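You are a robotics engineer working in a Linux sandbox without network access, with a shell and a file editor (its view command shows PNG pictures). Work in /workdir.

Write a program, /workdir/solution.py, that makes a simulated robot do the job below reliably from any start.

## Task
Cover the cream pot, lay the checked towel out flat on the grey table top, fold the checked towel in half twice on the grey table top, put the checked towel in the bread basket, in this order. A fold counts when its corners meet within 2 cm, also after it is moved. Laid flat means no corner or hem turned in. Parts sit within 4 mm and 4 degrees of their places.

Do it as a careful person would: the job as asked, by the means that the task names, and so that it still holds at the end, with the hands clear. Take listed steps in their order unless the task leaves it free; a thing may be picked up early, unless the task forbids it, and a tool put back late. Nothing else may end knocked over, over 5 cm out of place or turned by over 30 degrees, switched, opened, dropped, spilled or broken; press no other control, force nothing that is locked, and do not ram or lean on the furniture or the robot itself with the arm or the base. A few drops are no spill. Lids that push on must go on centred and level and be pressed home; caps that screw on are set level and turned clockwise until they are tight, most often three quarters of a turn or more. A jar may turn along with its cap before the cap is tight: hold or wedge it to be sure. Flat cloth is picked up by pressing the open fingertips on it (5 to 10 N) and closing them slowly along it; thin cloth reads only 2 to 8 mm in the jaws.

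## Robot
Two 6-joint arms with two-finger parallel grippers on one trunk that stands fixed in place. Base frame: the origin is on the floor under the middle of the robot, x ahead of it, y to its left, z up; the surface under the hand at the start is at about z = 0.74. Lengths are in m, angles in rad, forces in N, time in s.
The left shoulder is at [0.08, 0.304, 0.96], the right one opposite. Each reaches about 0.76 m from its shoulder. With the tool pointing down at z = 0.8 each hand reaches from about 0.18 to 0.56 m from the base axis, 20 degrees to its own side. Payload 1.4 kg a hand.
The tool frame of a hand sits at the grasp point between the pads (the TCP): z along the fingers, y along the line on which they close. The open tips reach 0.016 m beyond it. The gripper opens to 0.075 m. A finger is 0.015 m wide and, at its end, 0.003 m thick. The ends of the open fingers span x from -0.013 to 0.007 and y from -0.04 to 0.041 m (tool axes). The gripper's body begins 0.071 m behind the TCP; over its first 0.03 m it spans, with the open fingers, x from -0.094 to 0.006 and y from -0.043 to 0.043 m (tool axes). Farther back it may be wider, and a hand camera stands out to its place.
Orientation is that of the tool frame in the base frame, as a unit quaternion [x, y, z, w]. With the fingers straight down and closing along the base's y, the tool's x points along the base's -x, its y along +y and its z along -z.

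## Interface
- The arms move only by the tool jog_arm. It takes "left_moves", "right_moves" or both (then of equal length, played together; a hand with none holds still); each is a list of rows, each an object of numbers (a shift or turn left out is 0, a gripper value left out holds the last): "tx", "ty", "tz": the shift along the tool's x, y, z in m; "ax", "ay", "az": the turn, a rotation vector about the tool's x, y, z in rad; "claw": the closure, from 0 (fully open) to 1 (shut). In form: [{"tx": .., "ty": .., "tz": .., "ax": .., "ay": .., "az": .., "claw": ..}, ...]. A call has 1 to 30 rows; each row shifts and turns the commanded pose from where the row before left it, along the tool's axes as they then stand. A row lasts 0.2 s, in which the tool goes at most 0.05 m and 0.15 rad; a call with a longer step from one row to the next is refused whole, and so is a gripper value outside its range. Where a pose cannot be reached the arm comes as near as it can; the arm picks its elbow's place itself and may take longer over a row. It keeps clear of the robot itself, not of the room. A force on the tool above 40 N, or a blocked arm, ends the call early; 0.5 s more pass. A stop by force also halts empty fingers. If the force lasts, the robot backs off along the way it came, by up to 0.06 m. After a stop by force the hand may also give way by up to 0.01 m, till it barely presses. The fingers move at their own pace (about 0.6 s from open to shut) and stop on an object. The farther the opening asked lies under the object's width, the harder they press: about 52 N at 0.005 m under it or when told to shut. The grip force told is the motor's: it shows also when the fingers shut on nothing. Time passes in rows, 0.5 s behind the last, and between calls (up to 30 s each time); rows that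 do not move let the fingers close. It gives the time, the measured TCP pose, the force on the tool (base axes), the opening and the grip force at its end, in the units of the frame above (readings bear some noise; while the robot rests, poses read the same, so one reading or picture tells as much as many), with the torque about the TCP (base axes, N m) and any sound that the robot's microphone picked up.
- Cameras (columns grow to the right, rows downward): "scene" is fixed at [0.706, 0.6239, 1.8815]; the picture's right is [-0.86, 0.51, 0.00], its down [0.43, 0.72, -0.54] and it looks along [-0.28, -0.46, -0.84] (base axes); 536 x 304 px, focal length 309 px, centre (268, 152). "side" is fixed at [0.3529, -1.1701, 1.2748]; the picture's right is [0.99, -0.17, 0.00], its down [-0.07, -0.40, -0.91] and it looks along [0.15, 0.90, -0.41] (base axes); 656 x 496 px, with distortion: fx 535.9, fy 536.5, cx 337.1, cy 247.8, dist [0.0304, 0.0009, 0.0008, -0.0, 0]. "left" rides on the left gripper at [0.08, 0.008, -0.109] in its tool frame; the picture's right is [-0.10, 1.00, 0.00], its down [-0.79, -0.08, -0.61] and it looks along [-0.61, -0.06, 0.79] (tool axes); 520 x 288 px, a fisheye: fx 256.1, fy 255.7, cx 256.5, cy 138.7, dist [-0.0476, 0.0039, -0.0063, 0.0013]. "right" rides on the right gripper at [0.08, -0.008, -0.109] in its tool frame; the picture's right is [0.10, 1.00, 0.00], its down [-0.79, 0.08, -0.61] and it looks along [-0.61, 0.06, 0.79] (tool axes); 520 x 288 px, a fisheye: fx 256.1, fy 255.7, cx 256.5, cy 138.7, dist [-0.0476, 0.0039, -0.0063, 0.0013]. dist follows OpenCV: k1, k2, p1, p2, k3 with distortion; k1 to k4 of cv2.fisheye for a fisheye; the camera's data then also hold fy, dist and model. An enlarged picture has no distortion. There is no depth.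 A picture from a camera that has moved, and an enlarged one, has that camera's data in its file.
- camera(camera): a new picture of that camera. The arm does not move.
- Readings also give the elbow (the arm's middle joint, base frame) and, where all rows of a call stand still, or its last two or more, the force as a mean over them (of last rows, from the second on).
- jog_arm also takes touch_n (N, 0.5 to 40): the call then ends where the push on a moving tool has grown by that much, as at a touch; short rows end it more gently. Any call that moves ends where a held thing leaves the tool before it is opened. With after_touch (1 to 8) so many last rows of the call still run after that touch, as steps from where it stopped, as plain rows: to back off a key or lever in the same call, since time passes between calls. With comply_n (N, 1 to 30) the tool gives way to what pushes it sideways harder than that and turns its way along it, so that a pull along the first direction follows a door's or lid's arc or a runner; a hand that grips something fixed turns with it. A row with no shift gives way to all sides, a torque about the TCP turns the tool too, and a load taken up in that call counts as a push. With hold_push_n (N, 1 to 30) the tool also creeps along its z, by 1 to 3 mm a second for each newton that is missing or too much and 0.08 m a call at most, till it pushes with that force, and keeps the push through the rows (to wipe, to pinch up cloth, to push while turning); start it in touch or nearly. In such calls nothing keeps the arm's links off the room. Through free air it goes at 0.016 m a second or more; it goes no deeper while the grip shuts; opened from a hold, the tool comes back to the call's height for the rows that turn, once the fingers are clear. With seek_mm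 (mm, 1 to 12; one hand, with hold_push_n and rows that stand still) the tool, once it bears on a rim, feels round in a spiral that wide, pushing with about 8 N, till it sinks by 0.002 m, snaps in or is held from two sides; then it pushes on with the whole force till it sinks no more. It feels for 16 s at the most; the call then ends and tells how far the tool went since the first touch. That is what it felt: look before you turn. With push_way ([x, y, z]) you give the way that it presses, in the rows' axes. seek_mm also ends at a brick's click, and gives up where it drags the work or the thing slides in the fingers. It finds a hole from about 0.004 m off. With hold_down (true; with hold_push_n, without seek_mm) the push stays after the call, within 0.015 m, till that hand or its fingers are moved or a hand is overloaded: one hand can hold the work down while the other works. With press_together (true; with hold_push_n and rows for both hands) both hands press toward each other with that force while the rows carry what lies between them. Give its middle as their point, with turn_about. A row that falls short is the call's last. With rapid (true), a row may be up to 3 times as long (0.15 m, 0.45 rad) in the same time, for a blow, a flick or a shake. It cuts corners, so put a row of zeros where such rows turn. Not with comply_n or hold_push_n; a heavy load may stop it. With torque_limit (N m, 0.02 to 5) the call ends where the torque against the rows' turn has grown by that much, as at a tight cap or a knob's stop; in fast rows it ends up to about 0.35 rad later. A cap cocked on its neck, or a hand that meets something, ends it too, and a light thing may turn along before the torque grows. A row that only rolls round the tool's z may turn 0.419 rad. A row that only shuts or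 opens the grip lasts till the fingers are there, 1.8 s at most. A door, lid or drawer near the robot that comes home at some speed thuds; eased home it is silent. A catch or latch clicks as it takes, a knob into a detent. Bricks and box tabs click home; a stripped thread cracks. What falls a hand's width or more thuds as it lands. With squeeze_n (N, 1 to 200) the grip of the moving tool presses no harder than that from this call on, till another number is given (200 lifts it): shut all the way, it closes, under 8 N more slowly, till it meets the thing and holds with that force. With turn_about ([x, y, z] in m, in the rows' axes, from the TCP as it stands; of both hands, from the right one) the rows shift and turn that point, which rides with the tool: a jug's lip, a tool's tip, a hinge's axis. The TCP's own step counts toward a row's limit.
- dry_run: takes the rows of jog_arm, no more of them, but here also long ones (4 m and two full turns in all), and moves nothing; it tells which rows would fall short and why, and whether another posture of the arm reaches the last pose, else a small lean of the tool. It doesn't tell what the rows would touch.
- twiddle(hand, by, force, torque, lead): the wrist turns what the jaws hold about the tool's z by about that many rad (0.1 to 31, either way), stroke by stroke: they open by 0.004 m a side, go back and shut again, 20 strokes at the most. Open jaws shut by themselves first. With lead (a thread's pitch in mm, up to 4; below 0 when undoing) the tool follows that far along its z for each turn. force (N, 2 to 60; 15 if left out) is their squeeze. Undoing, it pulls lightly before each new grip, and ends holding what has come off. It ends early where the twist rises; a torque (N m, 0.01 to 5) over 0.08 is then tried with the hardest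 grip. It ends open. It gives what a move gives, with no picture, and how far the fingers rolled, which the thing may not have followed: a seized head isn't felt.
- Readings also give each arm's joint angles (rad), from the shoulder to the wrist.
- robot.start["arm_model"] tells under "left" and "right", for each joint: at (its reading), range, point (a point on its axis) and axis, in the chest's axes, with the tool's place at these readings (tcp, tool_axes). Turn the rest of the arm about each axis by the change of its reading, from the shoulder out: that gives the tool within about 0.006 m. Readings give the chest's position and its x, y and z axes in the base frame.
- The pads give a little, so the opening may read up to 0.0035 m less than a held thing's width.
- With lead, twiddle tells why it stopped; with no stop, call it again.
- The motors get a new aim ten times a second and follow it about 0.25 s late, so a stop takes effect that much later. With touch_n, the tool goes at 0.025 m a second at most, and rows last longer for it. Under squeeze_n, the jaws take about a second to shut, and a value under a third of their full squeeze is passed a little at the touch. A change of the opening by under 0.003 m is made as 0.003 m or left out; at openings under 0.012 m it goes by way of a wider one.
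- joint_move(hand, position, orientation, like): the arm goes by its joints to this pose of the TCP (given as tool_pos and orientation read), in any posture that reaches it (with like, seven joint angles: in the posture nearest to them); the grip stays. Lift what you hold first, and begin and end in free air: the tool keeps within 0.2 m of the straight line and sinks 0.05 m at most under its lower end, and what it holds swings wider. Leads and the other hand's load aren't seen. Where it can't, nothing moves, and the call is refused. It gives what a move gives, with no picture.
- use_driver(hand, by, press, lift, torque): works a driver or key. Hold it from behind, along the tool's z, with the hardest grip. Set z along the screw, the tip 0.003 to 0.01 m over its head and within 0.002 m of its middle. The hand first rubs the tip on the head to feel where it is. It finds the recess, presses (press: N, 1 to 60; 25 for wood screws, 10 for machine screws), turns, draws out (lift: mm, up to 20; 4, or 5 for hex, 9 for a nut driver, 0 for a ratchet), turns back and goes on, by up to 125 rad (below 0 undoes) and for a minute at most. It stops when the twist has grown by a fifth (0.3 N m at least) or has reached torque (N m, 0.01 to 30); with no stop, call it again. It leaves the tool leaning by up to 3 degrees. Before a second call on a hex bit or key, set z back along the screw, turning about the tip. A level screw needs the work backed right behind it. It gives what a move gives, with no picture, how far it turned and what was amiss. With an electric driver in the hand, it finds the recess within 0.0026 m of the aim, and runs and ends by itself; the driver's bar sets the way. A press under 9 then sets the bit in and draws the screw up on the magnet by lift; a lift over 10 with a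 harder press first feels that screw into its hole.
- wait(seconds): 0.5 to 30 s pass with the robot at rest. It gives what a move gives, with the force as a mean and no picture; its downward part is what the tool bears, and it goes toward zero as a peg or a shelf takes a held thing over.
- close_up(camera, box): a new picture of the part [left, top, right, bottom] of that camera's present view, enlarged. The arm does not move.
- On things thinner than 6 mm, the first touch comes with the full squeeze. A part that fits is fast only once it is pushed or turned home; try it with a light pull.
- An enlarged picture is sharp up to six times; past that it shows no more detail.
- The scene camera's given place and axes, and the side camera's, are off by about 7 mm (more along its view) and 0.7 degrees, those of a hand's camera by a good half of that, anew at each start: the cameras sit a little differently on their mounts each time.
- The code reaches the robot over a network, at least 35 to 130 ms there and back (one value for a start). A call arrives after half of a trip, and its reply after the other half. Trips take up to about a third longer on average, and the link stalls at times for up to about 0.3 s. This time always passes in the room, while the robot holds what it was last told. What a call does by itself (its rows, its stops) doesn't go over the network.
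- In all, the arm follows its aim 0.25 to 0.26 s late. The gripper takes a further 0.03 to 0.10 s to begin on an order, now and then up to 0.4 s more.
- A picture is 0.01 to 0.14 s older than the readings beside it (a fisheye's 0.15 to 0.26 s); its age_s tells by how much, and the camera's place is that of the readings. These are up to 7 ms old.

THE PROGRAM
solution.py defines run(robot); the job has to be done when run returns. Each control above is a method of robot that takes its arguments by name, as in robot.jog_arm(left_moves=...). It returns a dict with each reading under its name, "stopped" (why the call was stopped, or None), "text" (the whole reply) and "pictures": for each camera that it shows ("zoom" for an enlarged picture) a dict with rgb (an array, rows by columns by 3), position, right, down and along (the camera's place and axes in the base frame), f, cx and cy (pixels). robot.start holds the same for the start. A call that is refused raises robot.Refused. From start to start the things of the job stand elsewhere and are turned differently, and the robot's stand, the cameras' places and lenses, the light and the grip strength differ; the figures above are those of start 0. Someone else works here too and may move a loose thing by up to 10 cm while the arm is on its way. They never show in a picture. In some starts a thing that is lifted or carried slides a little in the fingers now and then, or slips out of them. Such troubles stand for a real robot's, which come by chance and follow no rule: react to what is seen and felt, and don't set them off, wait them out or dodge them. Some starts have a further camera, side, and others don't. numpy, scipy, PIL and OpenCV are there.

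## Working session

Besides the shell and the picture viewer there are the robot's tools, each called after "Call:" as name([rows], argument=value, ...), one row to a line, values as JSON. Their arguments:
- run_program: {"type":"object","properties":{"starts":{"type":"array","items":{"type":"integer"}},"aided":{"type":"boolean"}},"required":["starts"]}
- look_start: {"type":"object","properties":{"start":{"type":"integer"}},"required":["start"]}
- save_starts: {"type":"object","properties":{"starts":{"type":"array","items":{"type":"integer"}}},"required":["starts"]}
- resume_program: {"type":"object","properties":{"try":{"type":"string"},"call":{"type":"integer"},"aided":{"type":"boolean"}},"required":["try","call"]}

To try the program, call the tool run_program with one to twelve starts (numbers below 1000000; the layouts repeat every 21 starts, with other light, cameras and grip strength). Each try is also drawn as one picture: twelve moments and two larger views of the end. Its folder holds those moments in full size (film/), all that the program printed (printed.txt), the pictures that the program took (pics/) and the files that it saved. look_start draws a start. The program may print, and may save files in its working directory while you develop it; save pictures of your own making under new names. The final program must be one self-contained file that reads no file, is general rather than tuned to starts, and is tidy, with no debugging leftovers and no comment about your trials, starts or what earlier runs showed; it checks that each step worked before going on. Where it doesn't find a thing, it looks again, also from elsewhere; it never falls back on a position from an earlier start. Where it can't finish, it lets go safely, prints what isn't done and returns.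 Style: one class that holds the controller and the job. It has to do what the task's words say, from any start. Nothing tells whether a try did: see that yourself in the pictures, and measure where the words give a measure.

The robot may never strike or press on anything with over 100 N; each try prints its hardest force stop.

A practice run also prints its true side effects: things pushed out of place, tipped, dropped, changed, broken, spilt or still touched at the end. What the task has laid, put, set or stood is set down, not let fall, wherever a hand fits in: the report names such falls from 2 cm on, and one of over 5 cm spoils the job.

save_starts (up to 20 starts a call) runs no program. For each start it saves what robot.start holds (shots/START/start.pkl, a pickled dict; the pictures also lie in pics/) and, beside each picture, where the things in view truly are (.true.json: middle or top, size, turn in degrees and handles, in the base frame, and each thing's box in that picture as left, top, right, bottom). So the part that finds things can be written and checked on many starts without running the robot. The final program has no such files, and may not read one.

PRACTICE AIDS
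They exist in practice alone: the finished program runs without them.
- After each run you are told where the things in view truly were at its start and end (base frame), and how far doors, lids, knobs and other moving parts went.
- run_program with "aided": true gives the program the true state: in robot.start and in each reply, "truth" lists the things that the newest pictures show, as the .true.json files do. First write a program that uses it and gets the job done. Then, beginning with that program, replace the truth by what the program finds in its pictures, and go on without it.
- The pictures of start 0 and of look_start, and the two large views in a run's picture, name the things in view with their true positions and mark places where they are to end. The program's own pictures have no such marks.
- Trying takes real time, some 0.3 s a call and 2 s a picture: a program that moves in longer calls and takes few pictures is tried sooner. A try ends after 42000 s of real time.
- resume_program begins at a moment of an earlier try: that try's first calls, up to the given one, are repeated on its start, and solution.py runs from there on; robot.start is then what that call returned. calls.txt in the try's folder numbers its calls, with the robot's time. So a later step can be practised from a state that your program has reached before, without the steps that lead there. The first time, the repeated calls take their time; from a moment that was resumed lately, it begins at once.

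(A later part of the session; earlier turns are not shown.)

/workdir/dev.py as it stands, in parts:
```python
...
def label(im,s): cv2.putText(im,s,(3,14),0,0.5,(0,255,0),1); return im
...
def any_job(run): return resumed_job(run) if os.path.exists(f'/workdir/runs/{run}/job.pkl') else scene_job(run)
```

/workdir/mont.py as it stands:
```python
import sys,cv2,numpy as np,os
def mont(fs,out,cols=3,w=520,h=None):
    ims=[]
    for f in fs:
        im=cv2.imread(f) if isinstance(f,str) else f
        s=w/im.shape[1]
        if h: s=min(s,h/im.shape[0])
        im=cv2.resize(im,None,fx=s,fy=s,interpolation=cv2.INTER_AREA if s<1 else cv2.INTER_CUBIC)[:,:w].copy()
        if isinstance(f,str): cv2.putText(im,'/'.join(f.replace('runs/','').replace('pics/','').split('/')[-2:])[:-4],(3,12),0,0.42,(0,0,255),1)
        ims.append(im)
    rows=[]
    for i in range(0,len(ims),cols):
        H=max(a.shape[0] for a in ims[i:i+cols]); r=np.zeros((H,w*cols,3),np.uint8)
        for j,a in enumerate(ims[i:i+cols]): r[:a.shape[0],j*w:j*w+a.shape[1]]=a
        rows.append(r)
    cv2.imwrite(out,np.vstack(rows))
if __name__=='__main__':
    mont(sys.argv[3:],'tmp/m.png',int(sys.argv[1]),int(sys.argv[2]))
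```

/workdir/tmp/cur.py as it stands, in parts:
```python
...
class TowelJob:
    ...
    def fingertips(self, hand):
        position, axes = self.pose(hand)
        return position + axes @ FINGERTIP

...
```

```bash
cd /workdir && cat dev.py; ls runs/068_start172/pics | sed -n 1,200p | tr '\n' ' '; ls runs/068_start172/film
```

```text
"""offline helpers"""
import glob,pickle,json,sys,os,types,numpy as np,cv2
from mont import mont
np.set_printoptions(precision=4,suppress=True,linewidth=200)
def source(): return ''.join(open(f).read() for f in sorted(glob.glob('/workdir/src/[0-9]*.py')))
S=types.ModuleType('S'); open('/workdir/tmp/cur.py','w').write(source()); exec(compile(source(),'/workdir/tmp/cur.py','exec'),S.__dict__)
def log(run):
    L=pickle.load(open(f'/workdir/runs/{run}/log.pkl','rb'))
    for n,k,r in L:
        for p in r.get('pictures',{}).values():
            if isinstance(p['rgb'],bytes): p['rgb']=cv2.imdecode(np.frombuffer(p['rgb'],np.uint8),1)[...,::-1].copy()
    return L
def job(start): return S.TowelJob(types.SimpleNamespace(start=start,Refused=ValueError))
def truth(s):
    th={}
    for f in glob.glob(f'/workdir/shots/{s%21}/pics/*.true.json')+glob.glob(f'/workdir/shots/{s%21+21}/pics/*.true.json'):
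        for t in json.load(open(f))['things']: th[t['name']]=t
    return th
def rect(c,size,yaw,z):
    a=np.radians(yaw); R=np.array([[np.cos(a),-np.sin(a)],[np.sin(a),np.cos(a)]])
    C=np.array([[-1,-1],[1,-1],[1,1],[-1,1],[-1,-1]])*np.array(size[:2])/2@R.T+c[:2]
    P=np.vstack([np.linspace(C[i],C[i+1],40) for i in range(4)]); return np.c_[P,np.full(len(P),z)]
def draw(v,pts=(),k=1,col=(0,0,255),r=1,im=None):
    if im is None: im=cv2.resize(v['rgb'][...,::-1],None,fx=k,fy=k,interpolation=cv2.INTER_CUBIC).copy()
    for P in pts:
        for u in S.project(v,np.reshape(P,(-1,3))):
            if abs(u).max()<1e4: cv2.circle(im,(int((u[0]+.5)*k),int((u[1]+.5)*k)),r,col,-1)
    return im
def outlines(th):
    a=np.linspace(0,6.3,40); c=th['sour cream pot']['centre']; T=th['grey table top']; B=th['basket']; Sb=th['serving board']
    return np.c_[c[0]+.037*np.cos(a),c[1]+.037*np.sin(a),a*0+.803],rect(T['top'],T['size'],T['yaw'],.74),rect(B['top'],[.235,.305],B['yaw']+90,.785),rect(Sb['centre'],Sb['size'],Sb['yaw'],.748)
def replay(run):
    """job with calibration and all views {call: view}"""
    L=log(run); J=job(L[0][2]); V={}
    for i,(n,k,r) in enumerate(L):
        if 'left_tool_pos' in r: J.state=r
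        if n in('camera','close_up'): V[i]=J.view_of(k['camera'],r['pictures'].get('zoom') or r['pictures'][k['camera']])
    f=f'/workdir/runs/{run}/cal.pkl'
    if os.path.exists(f): J.joint_error,J.base_error,J.mount=pickle.load(open(f,'rb'))
    else:
        J.calibrate([v for v in V.values() if v['camera'] in S.HANDS and v.get('model')=='fisheye'][:12 if run<'014' else 16]); pickle.dump((J.joint_error,J.base_error,J.mount),open(f,'wb'))
    for v in V.values():
        if v['camera'] in S.HANDS: J.locate(v)
    return J,V,L
def heat(x,lo,hi): return cv2.applyColorMap(np.clip((np.nan_to_num(x,nan=lo)-lo)/(hi-lo)*255,0,255).astype(np.uint8),cv2.COLORMAP_JET)
def show_towel(t,k=2,pts=(),box=None,dots=()):
    im=np.clip(np.exp(t.colours)*140,0,255).astype(np.uint8)[...,::-1]*t.seen[...,None]
    c=t.points.mean(0); lo,hi=(np.array([c[0]-.23,c[1]-.33]),np.array([c[0]+.23,c[1]+.33])) if box is None else map(np.array,box)
    i0=np.maximum(((lo-S.GRID[0,0])/S.CELL).astype(int),0); i1=((hi-S.GRID[0,0])/S.CELL).astype(int)
    cut=lambda a:cv2.resize(a[i0[0]:i1[0],i0[1]:i1[1]],None,fx=k,fy=k,interpolation=cv2.INTER_LINEAR)
    im=cut(im.astype(np.uint8)).copy(); m=cut(t.mask.astype(np.uint8)*255)>127; im[m^S.ndimage.binary_erosion(m)]=(0,255,255)
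    px=lambda p:tuple((((np.array(p[:2])-S.GRID[0,0])/S.CELL-i0+.5)*k).astype(int)[::-1].tolist())
    for c in t.corners: cv2.circle(im,px(c.tip),4,(0,0,255),1); cv2.line(im,px(c.tip),px(c.tip+c.inward*.025),(0,0,255),2)
    for p in pts: cv2.drawMarker(im,px(p),(0,255,0),cv2.MARKER_TILTED_CROSS,9,2)
    for p in dots: cv2.circle(im,px(p),4,(255,0,255),-1)
    return im[::-1,::-1].copy()
def scene_job(run):
    J,V,L=replay(run); th={}
    for n,k,r in L:
        for t in r.get('truth',[]): th.setdefault(t['name'],t)
    T=th['grey table top']; J.table_middle=np.array(T['top'][:2]); J.table_turn=np.radians(T['yaw']+90); J.note=lambda *a:None
    J.pot=np.r_[J.spot(.05,.305),.803,0,0]; J.lid=J.pot.copy(); J.board_edge=.003
    B=th['basket']; J.basket=np.r_[B['top'][:2],np.radians(B['yaw']+90)]; J.centre=np.clip(J.on_table(np.array([.4,0]))[1],0.26,0.345)
    a=J.basket[2]-J.table_turn; J.basket_edge=J.on_table(J.basket)[1]+abs(np.sin(a))*0.15+np.cos(a)*0.1175
    return J,V,L
def corners_at(L,i):
    for n,k,r in L[i::-1]:
        for t in r.get('truth',[]):
            if t['name']=='checked towel': return np.array(t['own_corners'])
    return []
def towel_at(J,V,L,i,**k):
    """map from the hand views that end at or just before call i"""
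    j=max(q for q in V if q<=i and V[q]['camera'] in S.HANDS); hv=lambda q:q in V and V[q]['camera'] in S.HANDS; vs=[V[j]]+([V[q] for q in (j-1,j-3,j-4) if hv(q)] if hv(j-1) else [])
    t=J.towel_in(vs); return t,corners_at(L,j)
def label(im,s): cv2.putText(im,s,(3,14),0,0.5,(0,255,0),1); return im
def resumed_job(run):
    """job and views of a run that saved job.pkl (resumed or not)"""
    L=log(run); f=f'/workdir/runs/{run}/start.pkl'; J=job(pickle.load(open(f,'rb')) if os.path.exists(f) else L[0][2]); J.__dict__.update(pickle.load(open(f'/workdir/runs/{run}/job.pkl','rb'))); J.note=lambda *a:None; V={}
    if J.board is None: J.board=np.r_[J.spot(J.board_edge+.047,.355),J.table_turn]; J.lane=-.17
    for i,(n,k,r) in enumerate(L):
        if 'left_tool_pos' in r: J.state=r
        if n in('camera','close_up'): V[i]=J.view_of(k['camera'],r['pictures'].get('zoom') or r['pictures'][k['camera']])
    return J,V,L
def any_job(run): return resumed_job(run) if os.path.exists(f'/workdir/runs/{run}/job.pkl') else scene_job(run)
000_left.json 000_left.png 000_right.json 000_right.png 000_scene.json 000_scene.png 000_side.json 000_side.png 002_left.json 002_left.png 003_right.json 003_right.png 006_left.json 006_left.png 007_right.json 007_right.png 009_left.json 009_left.png 010_right.json 010_right.png 012_left.json 012_left.png 013_right.json 013_right.png 016_left.json 016_left.png 017_right.json 017_right.png 019_left.json 019_left.png 020_right.json 020_right.png 022_left.json 022_left.png 023_right.json 023_right.png 026_left.json 026_left.png 027_right.json 027_right.png 028_scene.json 028_scene.png 032_zoom.json 032_zoom.png 035_zoom.json 035_zoom.png 037_zoom.json 037_zoom.png 043_zoom.json 043_zoom.png 050_zoom.json 050_zoom.png 055_zoom.json 055_zoom.png 072_zoom.json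 072_zoom.png 074_zoom.json 074_zoom.png 077_zoom.json 077_zoom.png 081_zoom.json 081_zoom.png 082_zoom.json 082_zoom.png 084_zoom.json 084_zoom.png 085_zoom.json 085_zoom.png 089_zoom.json 089_zoom.png 101_zoom.json 101_zoom.png 110_zoom.json 110_zoom.png 122_zoom.json 122_zoom.png 125_zoom.json 125_zoom.png 142_zoom.json 142_zoom.png 144_zoom.json 144_zoom.png 161_zoom.json 161_zoom.png 162_zoom.json 162_zoom.png 164_zoom.json 164_zoom.png 165_zoom.json 165_zoom.png 168_zoom.json 168_zoom.png 177_zoom.json 177_zoom.png 194_zoom.json 194_zoom.png 195_zoom.json 195_zoom.png 197_zoom.json 197_zoom.png 198_zoom.json 198_zoom.png 200_zoom.json 200_zoom.png 209_zoom.json 209_zoom.png 226_zoom.json 226_zoom.png 227_zoom.json 227_zoom.png 229_zoom.json 229_zoom.png 230_zoom.json 230_zoom.png 236_left.json 236_left.png 237_right.json 237_right.png 251_zoom.json 251_zoom.png 252_zoom.json 252_zoom.png 254_zoom.json 254_zoom.png 255_zoom.json 255_zoom.png 263_right.json 263_right.png 268_right.json 268_right.png 276_zoom.json 276_zoom.png 297_zoom.json 297_zoom.png 298_zoom.json 298_zoom.png 301_zoom.json 301_zoom.png 302_zoom.json 302_zoom.png 308_zoom.json 308_zoom.png 310_zoom.json 310_zoom.png 312_zoom.json 312_zoom.png 316_zoom.json 316_zoom.png 317_zoom.json 317_zoom.png 319_zoom.json 319_zoom.png 320_zoom.json 320_zoom.png 323_zoom.json 323_zoom.png 333_zoom.json 333_zoom.png 340_zoom.json 340_zoom.png 351_zoom.json 351_zoom.png 353_zoom.json 353_zoom.png 367_zoom.json 367_zoom.png 369_zoom.json 369_zoom.png 386_zoom.json 386_zoom.png 388_zoom.json 388_zoom.png 399_zoom.json 399_zoom.png 401_zoom.json 401_zoom.png 415_zoom.json 415_zoom.png 417_zoom.json 417_zoom.png 433_zoom.json 433_zoom.png 435_zoom.json 435_zoom.png 446_zoom.json 446_zoom.png 448_zoom.json 448_zoom.png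 463_zoom.json 463_zoom.png 464_zoom.json 464_zoom.png 466_zoom.json 466_zoom.png 467_zoom.json 467_zoom.png 469_zoom.json 469_zoom.png 477_zoom.json 477_zoom.png 00_0s.png
01_52s.png
02_90s.png
03_144s.png
04_206s.png
05_332s.png
06_464s.png
07_673s.png
08_789s.png
09_976s.png
10_1143s.png
11_1361s.png
```

```bash
cd /workdir && export OMP_NUM_THREADS=1 && cat > tmp/r1.py <<'E'
import sys,re; sys.path.insert(0,'.')
from dev import *
ims=[]
for s in (172,186,168,170,174,176,180,188):
    run=f'068_start{s}'; J,V,L=any_job(run); T=open(f'runs/{run}/out.txt').read()
    for a,b in zip(re.findall(r'\[(\d+) \S+ \S+\] hem \[',T),re.findall(r'\[(\d+) \S+ \S+\] shot2 gripped',T)):
        a,b=int(a),int(b); print(s,a,b)
        for i in range(a-4,b+2):
            if i>=len(L): break
            n,k,r=L[i]
            if n!='jog_arm': continue
            J.state=r
            print('  ',i,list(k)[0][:1],'L',(J.fingertips('left')*1000-[0,0,740]).round(1),r['left_force'],r['left_grip_width'],'R',(J.fingertips('right')*1000-[0,0,740]).round(1),r['right_force'],r['right_grip_width'])
        ims.append(label(V[a]['rgb'][...,::-1].copy(),f'{s}:{a}'))
mont(ims,'tmp/m.png',3,520)
E
python3 tmp/r1.py
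```

```text
172 239 246
   235 r L [298.8 419.3 282.2] [-1.2, -1.0, -0.6] 0.075 R [278.8 -38.2  19.8] [1.2, 0.8, -1.4] 0.0021
   236 r L [298.9 419.4 282.3] [-1.9, -1.4, -0.8] 0.075 R [290.8 -34.4  31.5] [0.3, 0.9, 0.7] 0.0021
   237 r L [298.9 419.4 282.3] [-1.0, -0.4, -1.6] 0.075 R [286.  -36.7  30. ] [-0.2, 0.5, 0.3] 0.0021
   238 l L [431.5 -29.2  82.7] [-3.3, 2.4, 0.4] 0.0379 R [285.9 -36.8  29.9] [1.1, -0.4, 1.5] 0.0021
   240 l L [398.3 -31.5  35. ] [5.2, -4.1, -1.0] 0.0379 R [285.9 -36.9  29.9] [1.1, -0.6, 0.9] 0.0021
   241 l L [402.  -36.6  46.8] [2.3, -2.8, -0.6] 0.0379 R [285.8 -36.9  29.9] [0.6, -0.3, 0.7] 0.0021
   242 l L [397.8 -36.9  42.5] [2.7, -1.0, -0.4] 0.0379 R [285.8 -36.9  29.9] [1.2, -0.9, 0.8] 0.0021
   243 l L [398.1 -35.9  42.4] [0.0, 0.0, -0.3] 0.0379 R [285.8 -37.   29.8] [-0.3, 0.5, 1.7] 0.0021
   244 l L [402.9 -39.5  22.6] [-0.2, 1.0, 0.5] 0.0379 R [285.8 -36.9  29.5] [-0.2, -1.2, 1.3] 0.0021
   245 l L [396.8 -33.4   4.1] [-5.1, 3.9, 0.6] 0.0379 R [286.  -36.9  29.3] [1.0, -1.2, 0.8] 0.0021
   246 l L [398.1 -34.6   4.5] [-1.9, 0.9, 1.4] 0.0019 R [286.  -36.9  29.3] [0.4, -0.2, 1.2] 0.0021
   247 l L [394.5 -33.6 226.4] [-1.1, -0.9, -0.3] 0.0019 R [281.8 -36.8 235. ] [0.8, -0.6, -1.9] 0.0021
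172 504 509
   500 r L [296.7 416.8 279.9] [-1.0, -0.5, -0.7] 0.0745 R [286.1 -45.   20.3] [0.3, -1.0, -1.9] 0.0045
   501 r L [296.8 416.9 280. ] [-0.3, 0.2, -1.8] 0.0745 R [297.7 -40.7  32.2] [0.7, -0.9, 2.0] 0.0043
   502 r L [296.8 416.9 280. ] [-1.1, -0.2, -0.2] 0.0745 R [292.8 -41.4  29.4] [0.2, 0.2, -0.4] 0.0043
   503 l L [438.6 -42.9  82.5] [-3.1, 1.7, -0.1] 0.0385 R [292.7 -41.6  29.2] [0.0, -0.6, 1.0] 0.0043
   505 l L [416.4 -45.2  45.7] [-1.0, 1.9, 0.6] 0.0385 R [292.6 -41.6  29.2] [0.5, -0.7, 0.5] 0.0043
   506 l L [410.7 -46.5  43.7] [0.1, 0.3, -1.3] 0.0385 R [292.6 -41.7  29.1] [1.0, -0.1, 0.3] 0.0043
   507 l L [410.4 -47.3  14.9] [0.4, -0.4, 1.0] 0.0385 R [292.6 -41.7  29.1] [0.3, 0.0, -0.3] 0.0043
   508 l L [412.4 -48.4  13.5] [-0.2, 0.1, 3.3] 0.0385 R [292.6 -41.7  29.1] [0.5, -0.8, 1.2] 0.0043
   509 l L [411.8 -47.4  10.8] [0.5, 0.1, 0.5] 0.0021 R [292.5 -41.7  29.1] [0.1, -0.4, 1.1] 0.0043
   510 l L [406.7 -44.1 216.3] [0.1, -0.2, -1.8] 0.0021 R [287.2 -46.8 232.1] [0.2, -0.2, -1.2] 0.0043
186 277 284
   273 r L [298.5 417.3 279.4] [-1.5, -1.6, -1.5] 0.0747 R [290.2  44.6  15.6] [2.1, 2.7, -1.8] 0.0032
   274 r L [298.6 417.4 279.4] [-1.1, -0.7, -2.0] 0.0747 R [301.   50.1  35. ] [-0.3, -0.2, 1.2] 0.003
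   275 r L [298.7 417.4 279.8] [-1.6, -0.2, -0.7] 0.0747 R [298.1  46.6  29.5] [0.7, 0.0, 1.5] 0.003
   276 l L [441.6  46.2  80.3] [-3.2, 2.2, 0.4] 0.0387 R [298.2  46.2  29.6] [0.3, 0.6, 0.4] 0.003
   278 l L [414.8  45.5  41.3] [4.9, -2.4, -0.3] 0.0387 R [298.2  46.1  29.5] [-0.3, 0.0, 1.6] 0.003
   279 l L [415.5  42.6  47.1] [1.2, -0.4, -1.0] 0.0387 R [298.2  46.1  29.5] [0.9, 0.7, 0.7] 0.003
   280 l L [414.5  39.6  50.6] [3.5, -1.5, -0.1] 0.0387 R [298.4  46.   29.7] [0.3, 0.7, 1.4] 0.003
   281 l L [413.1  41.3  49.3] [2.8, -1.8, -1.4] 0.0387 R [298.5  46.   29.6] [0.4, 1.2, 1.3] 0.003
   282 l L [417.6  37.9  27.3] [0.4, -0.6, 1.2] 0.0387 R [298.5  46.   29.6] [-0.3, -0.2, 1.5] 0.003
   283 l L [409.4  43.6   8.5] [-2.5, 1.9, -0.6] 0.0387 R [298.5  45.9  29.6] [1.0, 0.3, 1.1] 0.003
   284 l L [409.8  43.8   8.5] [-0.4, 0.5, 2.0] 0.0032 R [298.5  45.9  29.6] [-0.2, 0.1, 0.8] 0.003
   285 l L [412.3  41.7 226.4] [-1.7, 0.4, -2.0] 0.0032 R [297.   42.6 234.8] [-1.1, -0.8, -2.7] 0.003
186 791 798
   787 r L [297.9 416.7 281.4] [-0.8, -0.7, -1.6] 0.0745 R [285.9  45.6  12.3] [0.7, 0.4, -2.1] 0.0032
   788 r L [297.9 416.8 281.4] [0.1, -0.8, -0.7] 0.0745 R [298.1  52.6  36.5] [0.3, -0.5, 1.6] 0.0032
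   789 r L [298.  416.8 281.4] [-1.4, -0.3, -1.4] 0.0745 R [294.7  49.7  29.6] [-0.6, -0.5, 1.8] 0.0032
   790 l L [443.2  51.8  80.4] [-3.5, 2.8, 0.3] 0.0385 R [294.8  49.5  29.4] [0.6, -0.1, 1.5] 0.0032
   792 l L [417.3  48.1  41.9] [4.1, -2.4, -0.1] 0.0385 R [294.8  49.4  29.4] [0.3, -0.1, 2.2] 0.0032
   793 l L [415.3  45.1  45.5] [0.2, -0.1, -0.6] 0.0385 R [294.8  49.4  29.4] [-0.7, 0.0, 1.7] 0.0032
   794 l L [418.   42.9  50.6] [3.1, -1.0, 0.4] 0.0385 R [294.7  49.3  29.3] [0.0, 0.0, 1.7] 0.0032
   795 l L [417.6  43.2  50.5] [1.3, 0.5, 0.6] 0.0385 R [294.7  49.3  29.3] [0.3, -0.4, 1.1] 0.0032
   796 l L [421.   40.5  28.9] [0.5, 0.2, 1.0] 0.0385 R [294.7  49.3  29.2] [-0.3, 0.1, 0.9] 0.0032
   797 l L [414.8  43.8  13. ] [-1.4, 1.1, 0.7] 0.0385 R [294.7  49.2  29.2] [0.5, -0.3, 1.7] 0.0032
   798 l L [415.3  43.1  11.3] [1.0, 0.0, 0.4] 0.0 R [294.7  49.2  29.2] [-0.7, -0.5, 1.1] 0.0032
   799 l L [414.8  43.1  11.4] [0.7, 0.3, 0.0] 0.075 R [294.5  49.3  29.1] [-0.5, -0.3, 1.0] 0.0032
168 681 688
   677 r L [299.4 418.3 281.6] [-0.6, -1.6, 0.0] 0.0746 R [285.5  55.9   8.1] [0.3, 1.4, -1.7] 0.0022
   678 r L [299.4 418.4 281.6] [-1.4, -0.8, -0.2] 0.0746 R [295.   61.4  31.4] [-0.2, 0.7, 1.4] 0.0022
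   679 r L [299.4 418.4 281.6] [-1.5, -0.3, -1.5] 0.0746 R [291.   57.8  27.4] [1.0, 0.0, 0.6] 0.0022
   680 l L [437.8  63.9  84.3] [-0.5, 0.3, 0.9] 0.0386 R [290.8  57.7  26.9] [0.0, 0.1, 1.0] 0.0022
   682 l L [397.2  65.9  26. ] [3.9, -2.5, -1.8] 0.0386 R [290.8  57.6  26.8] [0.0, 0.3, 1.1] 0.0022
   683 l L [403.3  59.   39.6] [0.3, 0.4, -1.4] 0.0386 R [290.8  57.6  26.8] [0.5, 0.8, 0.7] 0.0022
   684 l L [404.2  57.5  43. ] [2.8, -2.1, -0.1] 0.0386 R [290.9  57.7  26.6] [0.6, -0.2, 0.8] 0.0022
   685 l L [398.9  60.7  38.3] [2.0, -2.3, 0.1] 0.0386 R [290.9  57.6  26.6] [0.6, 0.5, 0.5] 0.0022
   686 l L [402.2  57.6  17. ] [0.0, -0.3, 1.3] 0.0386 R [290.9  57.6  26.5] [0.1, -0.3, 1.6] 0.0022
   687 l L [396.6  61.7  -0.6] [-3.3, 2.7, 0.2] 0.0386 R [290.8  57.6  26.5] [0.7, 0.2, 1.7] 0.0022
   688 l L [395.6  61.2   1.4] [-3.2, 1.7, 0.8] 0.0037 R [291.   57.5  26.5] [1.6, 0.9, 1.5] 0.0022
   689 l L [400.9  60.3 227.5] [-0.9, 0.4, -0.9] 0.0037 R [291.3  60.  234.3] [-1.2, -0.6, -2.5] 0.0022
170 258 265
   254 r L [301.6 417.6 281.4] [1.5, -0.6, 1.0] 0.0745 R [325.1  48.2   5.9] [1.0, 0.9, -1.3] 0.0043
   255 r L [301.5 417.6 281.3] [1.2, 0.4, 1.3] 0.0745 R [335.5  55.8  39.4] [-0.1, 0.1, 1.6] 0.0043
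   256 r L [301.5 417.7 281.3] [1.4, 0.6, 1.3] 0.0745 R [330.   53.   30.1] [0.6, -0.3, -0.1] 0.0043
   257 l L [474.5  56.4  84.9] [-0.6, 0.9, 0.4] 0.0386 R [330.1  52.8  30. ] [0.3, 0.8, 0.6] 0.0043
   259 l L [450.3  58.9  36.4] [3.2, -1.8, 0.2] 0.0386 R [330.1  52.8  29.9] [0.2, 1.3, 0.1] 0.0043
   260 l L [448.4  56.   36.6] [0.5, 1.2, -1.8] 0.0386 R [330.1  52.7  29.9] [0.2, -0.3, 1.7] 0.0043
   261 l L [452.1  53.5  43.4] [1.2, -0.8, -1.9] 0.0386 R [330.1  52.7  29.9] [0.0, -0.2, 1.0] 0.0043
   262 l L [451.3  53.9  45.7] [-0.8, 0.8, -0.5] 0.0386 R [330.1  52.7  29.8] [-0.6, 0.3, 1.4] 0.0043
   263 l L [458.1  49.9  23.4] [-1.0, 0.8, 1.1] 0.0386 R [330.1  52.6  29.8] [0.3, 1.0, 1.2] 0.0043
   264 l L [451.3  52.7   7.7] [-0.7, 0.4, 0.7] 0.0386 R [330.1  52.6  29.7] [-0.2, 0.9, 0.9] 0.0043
   265 l L [450.1  53.7   6.1] [-2.2, 1.1, 2.5] 0.0031 R [330.1  52.5  29.6] [-0.3, -0.2, 1.1] 0.0043
   266 l L [448.   54.6 221.8] [-0.1, 0.0, -0.7] 0.0031 R [325.8  50.8 230.1] [0.2, 0.1, -1.8] 0.0043
174 509 515
   505 r L [300.3 418.8 283.2] [0.5, -0.2, 0.4] 0.075 R [317.9  74.7  10.9] [-0.3, -1.1, -1.3] 0.0046
   506 r L [300.3 418.8 283.1] [0.7, -0.5, 0.4] 0.075 R [327.1  84.8  45.6] [0.5, 0.4, 1.7] 0.0043
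   507 r L [300.2 418.8 283.1] [0.2, 0.3, 0.8] 0.075 R [323.7  79.7  34.9] [-0.2, 1.0, 0.3] 0.0043
   508 l L [462.3  81.1  82.9] [-3.7, 1.7, -0.7] 0.038 R [323.6  79.5  34.8] [1.1, 0.6, 1.8] 0.0043
   510 l L [439.8  80.9  38.6] [5.0, -1.4, -0.1] 0.038 R [323.5  79.5  34.7] [0.1, 0.7, 1.3] 0.0043
   511 l L [440.5  78.9  43.6] [2.7, -0.7, -0.5] 0.038 R [323.5  79.4  34.6] [0.3, 0.1, 0.6] 0.0043
   512 l L [439.5  78.9  44.6] [2.9, -1.4, -0.5] 0.038 R [323.5  79.4  34.6] [0.7, 0.8, 2.2] 0.0043
   513 l L [442.2  76.4  26.2] [-0.3, 0.5, 1.7] 0.038 R [323.5  79.3  34.5] [-0.5, -0.8, 0.6] 0.0043
   514 l L [433.8  81.2   6.3] [-3.4, 0.7, 0.2] 0.038 R [323.5  79.3  34.5] [0.4, 0.1, 1.2] 0.0043
   515 l L [433.9  80.5   6.5] [-0.9, 1.2, 2.2] 0.0041 R [323.4  79.2  34.4] [-0.3, -0.2, 1.5] 0.0043
   516 l L [435.9  80.1 222.8] [-0.2, -0.6, -0.4] 0.0041 R [319.9  75.3 232.6] [-0.1, -0.4, -1.2] 0.0043
176 314 320
   310 r L [297.4 419.2 282. ] [-0.8, -0.1, -0.9] 0.0747 R [280.6 -46.1  18.4] [-0.5, -0.3, -1.1] 0.0043
   311 r L [297.5 419.2 282. ] [-1.5, -0.8, -0.5] 0.0747 R [291.1 -41.2  28.8] [-0.6, 0.3, 1.7] 0.0043
   312 r L [297.5 419.2 282. ] [-1.5, 0.0, 0.3] 0.0747 R [287.2 -43.2  27.3] [0.1, 0.0, 1.5] 0.0043
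   313 l L [429.2 -38.7  84.6] [-4.7, 4.0, -0.9] 0.0378 R [287.1 -43.3  27.1] [0.3, -0.2, 1.4] 0.0043
   315 l L [407.7 -36.2  36.7] [5.5, -4.5, -0.4] 0.0378 R [287.  -43.3  27.2] [0.6, 0.1, 1.6] 0.0043
   316 l L [405.9 -38.8  37.3] [1.9, -0.8, -0.8] 0.0378 R [287.  -43.4  27. ] [0.5, 0.0, 0.9] 0.0043
   317 l L [406.3 -39.4  41.1] [2.4, -2.0, -0.9] 0.0378 R [287.  -43.4  27. ] [0.2, -0.3, 1.0] 0.0043
   318 l L [408.6 -42.   23.7] [1.2, -1.1, 0.6] 0.0378 R [287.  -43.5  27. ] [-0.4, -0.7, 1.6] 0.0043
   319 l L [402.2 -36.1   0.7] [-2.5, 2.8, 0.5] 0.0378 R [286.9 -43.5  27. ] [-0.8, 0.2, 1.5] 0.0043
   320 l L [402.5 -36.9   0.8] [-2.2, 2.1, 0.6] 0.0037 R [286.9 -43.5  26.9] [0.0, -0.7, 0.5] 0.0043
   321 l L [405.3 -39.4 223.4] [-0.6, 0.9, -1.1] 0.0037 R [283.5 -39.8 234.4] [-0.3, -0.9, -2.2] 0.0043
180 591 596
   587 r L [295.9 417.7 279.1] [-0.8, -0.9, -0.2] 0.0747 R [288.1  45.3  12. ] [2.0, 1.5, -2.4] 0.0042
   588 r L [296.  417.8 279.1] [-1.3, -0.1, -1.0] 0.0747 R [298.9  50.8  36.9] [-0.4, 0.6, 0.7] 0.0042
   589 r L [296.  417.8 279.2] [-1.1, -0.2, -0.9] 0.0747 R [295.8  47.   29.6] [0.7, 1.3, 1.1] 0.0042
   590 l L [433.5  54.7  78.1] [-3.1, 2.8, -0.6] 0.0387 R [295.6  46.8  29.5] [0.4, -0.3, 2.1] 0.0042
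   592 l L [415.3  57.5  40. ] [4.1, -3.1, -0.9] 0.0387 R [295.5  46.7  29.4] [-0.2, 0.5, 0.9] 0.0042
   593 l L [417.   52.8  45.5] [4.1, -1.5, -0.4] 0.0387 R [295.5  46.7  29.4] [0.3, 1.1, 1.4] 0.0042
   594 l L [422.2  48.8  25.1] [0.8, -0.3, 0.6] 0.0387 R [295.5  46.6  29.3] [-0.8, 1.1, 1.5] 0.0042
   595 l L [413.6  53.2  10.6] [-0.8, 2.0, -0.4] 0.0387 R [295.5  46.6  29.3] [1.3, 0.1, 1.1] 0.0042
   596 l L [412.3  54.1   8.5] [-2.7, 1.7, 0.9] 0.0033 R [295.4  46.6  29.3] [1.1, 0.0, 0.9] 0.0042
   597 l L [413.1  52.4 225.9] [0.3, -1.0, -1.4] 0.0033 R [292.9  50.  233.5] [-1.3, -1.4, -2.5] 0.0042
188 392 397
   388 r L [299.9 419.7 280.8] [0.6, 1.0, 0.6] 0.0748 R [316.3  46.2   5.7] [-0.8, -1.1, -1.2] 0.0034
   389 r L [299.9 419.7 280.8] [1.0, 0.7, 0.8] 0.0748 R [328.4  55.3  37.3] [0.7, 0.7, 1.3] 0.0031
   390 r L [299.8 419.8 280.8] [0.7, 1.1, 0.3] 0.0748 R [324.   49.6  29.9] [0.3, 0.9, 0.8] 0.0031
   391 l L [466.   55.6  80.2] [-4.5, 1.6, -0.5] 0.0378 R [323.9  49.5  29.6] [0.2, 1.4, 1.4] 0.0031
   393 l L [443.6  56.4  39.4] [4.6, -2.6, -0.3] 0.0378 R [323.9  49.4  29.6] [0.6, 0.1, 0.3] 0.0031
   394 l L [446.2  51.4  46.5] [1.1, -0.9, -0.9] 0.0378 R [323.9  49.3  29.5] [0.3, 0.1, 1.2] 0.0031
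   395 l L [451.9  47.7  25.9] [-1.1, 1.5, 0.8] 0.0378 R [323.9  49.3  29.6] [0.4, 0.8, 1.2] 0.0031
   396 l L [444.6  52.1   7.7] [-0.6, 0.7, -0.3] 0.0378 R [323.9  49.2  29.5] [0.8, 0.4, 0.9] 0.0031
   397 l L [445.7  51.8   8.4] [-1.4, 1.9, 0.5] 0.0036 R [323.9  49.1  29.5] [0.4, 0.8, 1.7] 0.0031
   398 l L [446.6  51.  226.4] [1.6, -0.8, -0.6] 0.0035 R [320.8  49.4 236.9] [0.3, 0.2, -2.1] 0.0031
```

View /workdir/tmp/m.png

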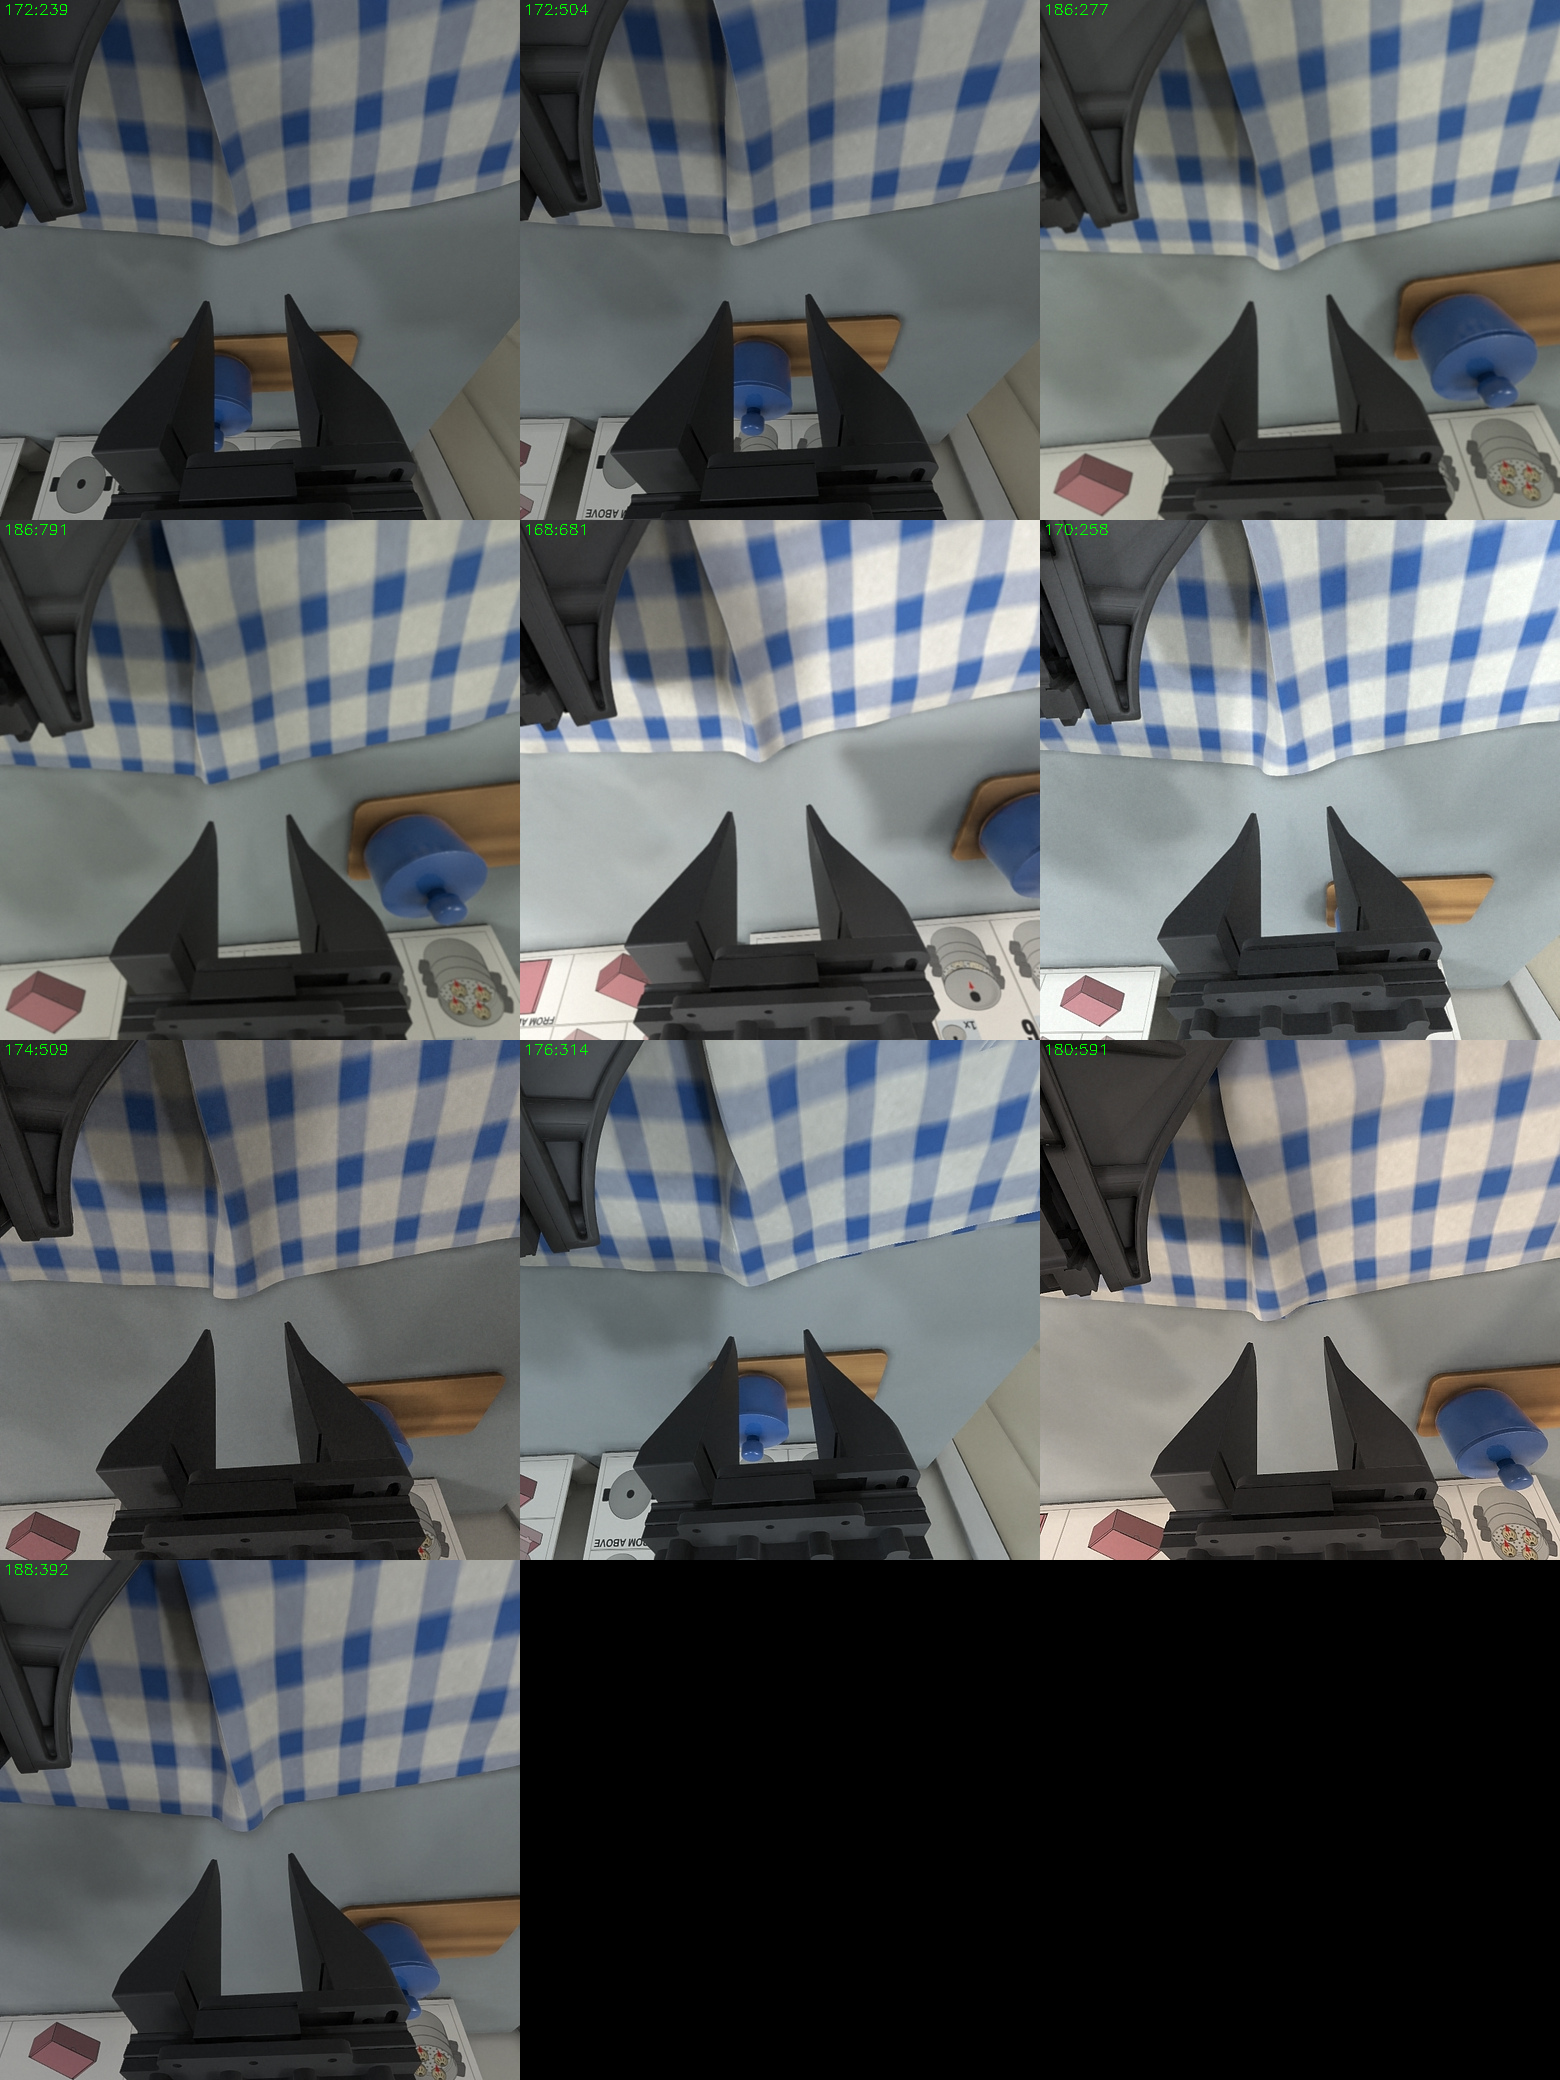

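```bash
cd /workdir && cat > tmp/r2.py <<'E'
import re,glob,os
for f in sorted(glob.glob('runs/0[56]*/out.txt')):
    T=open(f).read().split('\n')
    for i,l in enumerate(T):
        if l.endswith('ridge right'):
            r=re.search(r"'right': ([\d.]+)",T[i-1]); rest='\n'.join(T[i:i+60])
            g=re.search(r'gripped ([\d.]+)',rest); F=re.findall(r'FOLDED ([\d.]+) (\[[^\]]*\])(.{0,110})',rest)[:2]; sc=re.search(r'scooped ([\d.]+)',rest)
            print(f.split('/')[1],'R',r and r[1],'L',g and g[1],[x[1] for x in F],sc and sc[1])
E
python3 tmp/r2.py | tail -70
```

```text
068_start168 R 0.0022 L 0.0037 ['[12.1 38.5]'] None
068_start170 R 0.0043 L 0.0031 ['[11.3  9.3]', '[17.1 17.8]'] 0.0031
068_start172 R 0.0021 L 0.0019 ['[11.2 97.6]'] None
068_start172 R 0.0045 L 0.0021 ['[ 76.4 123.4]'] None
068_start174 R 0.0046 L 0.0041 ['[17.4  3.1]', '[17.4 18. ]'] 0.0031
068_start176 R 0.0043 L 0.0037 ['[10.7 10.7]', '[13.7 18.3]'] 0.0031
068_start180 R 0.0042 L 0.0033 ['[15.5  5.7]', '[12.7 17.7]'] 0.003
068_start183 R 0.0045 L 0.0032 ['[10.8 -4.8]'] 0.0
068_start185 R 0.0031 L 0.0035 ['[13.9  8.1]', '[26.1 20.1]'] 0.0031
068_start186 R 0.0032 L 0.0032 ['[17.5 11.1]', '[22.9 27.6]'] 0.0018
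068_start186 R 0.0032 L 0.0 [] None
068_start188 R 0.0034 L 0.0036 ['[14.2 18.9]', '[15. 27.]'] 0.0031
```

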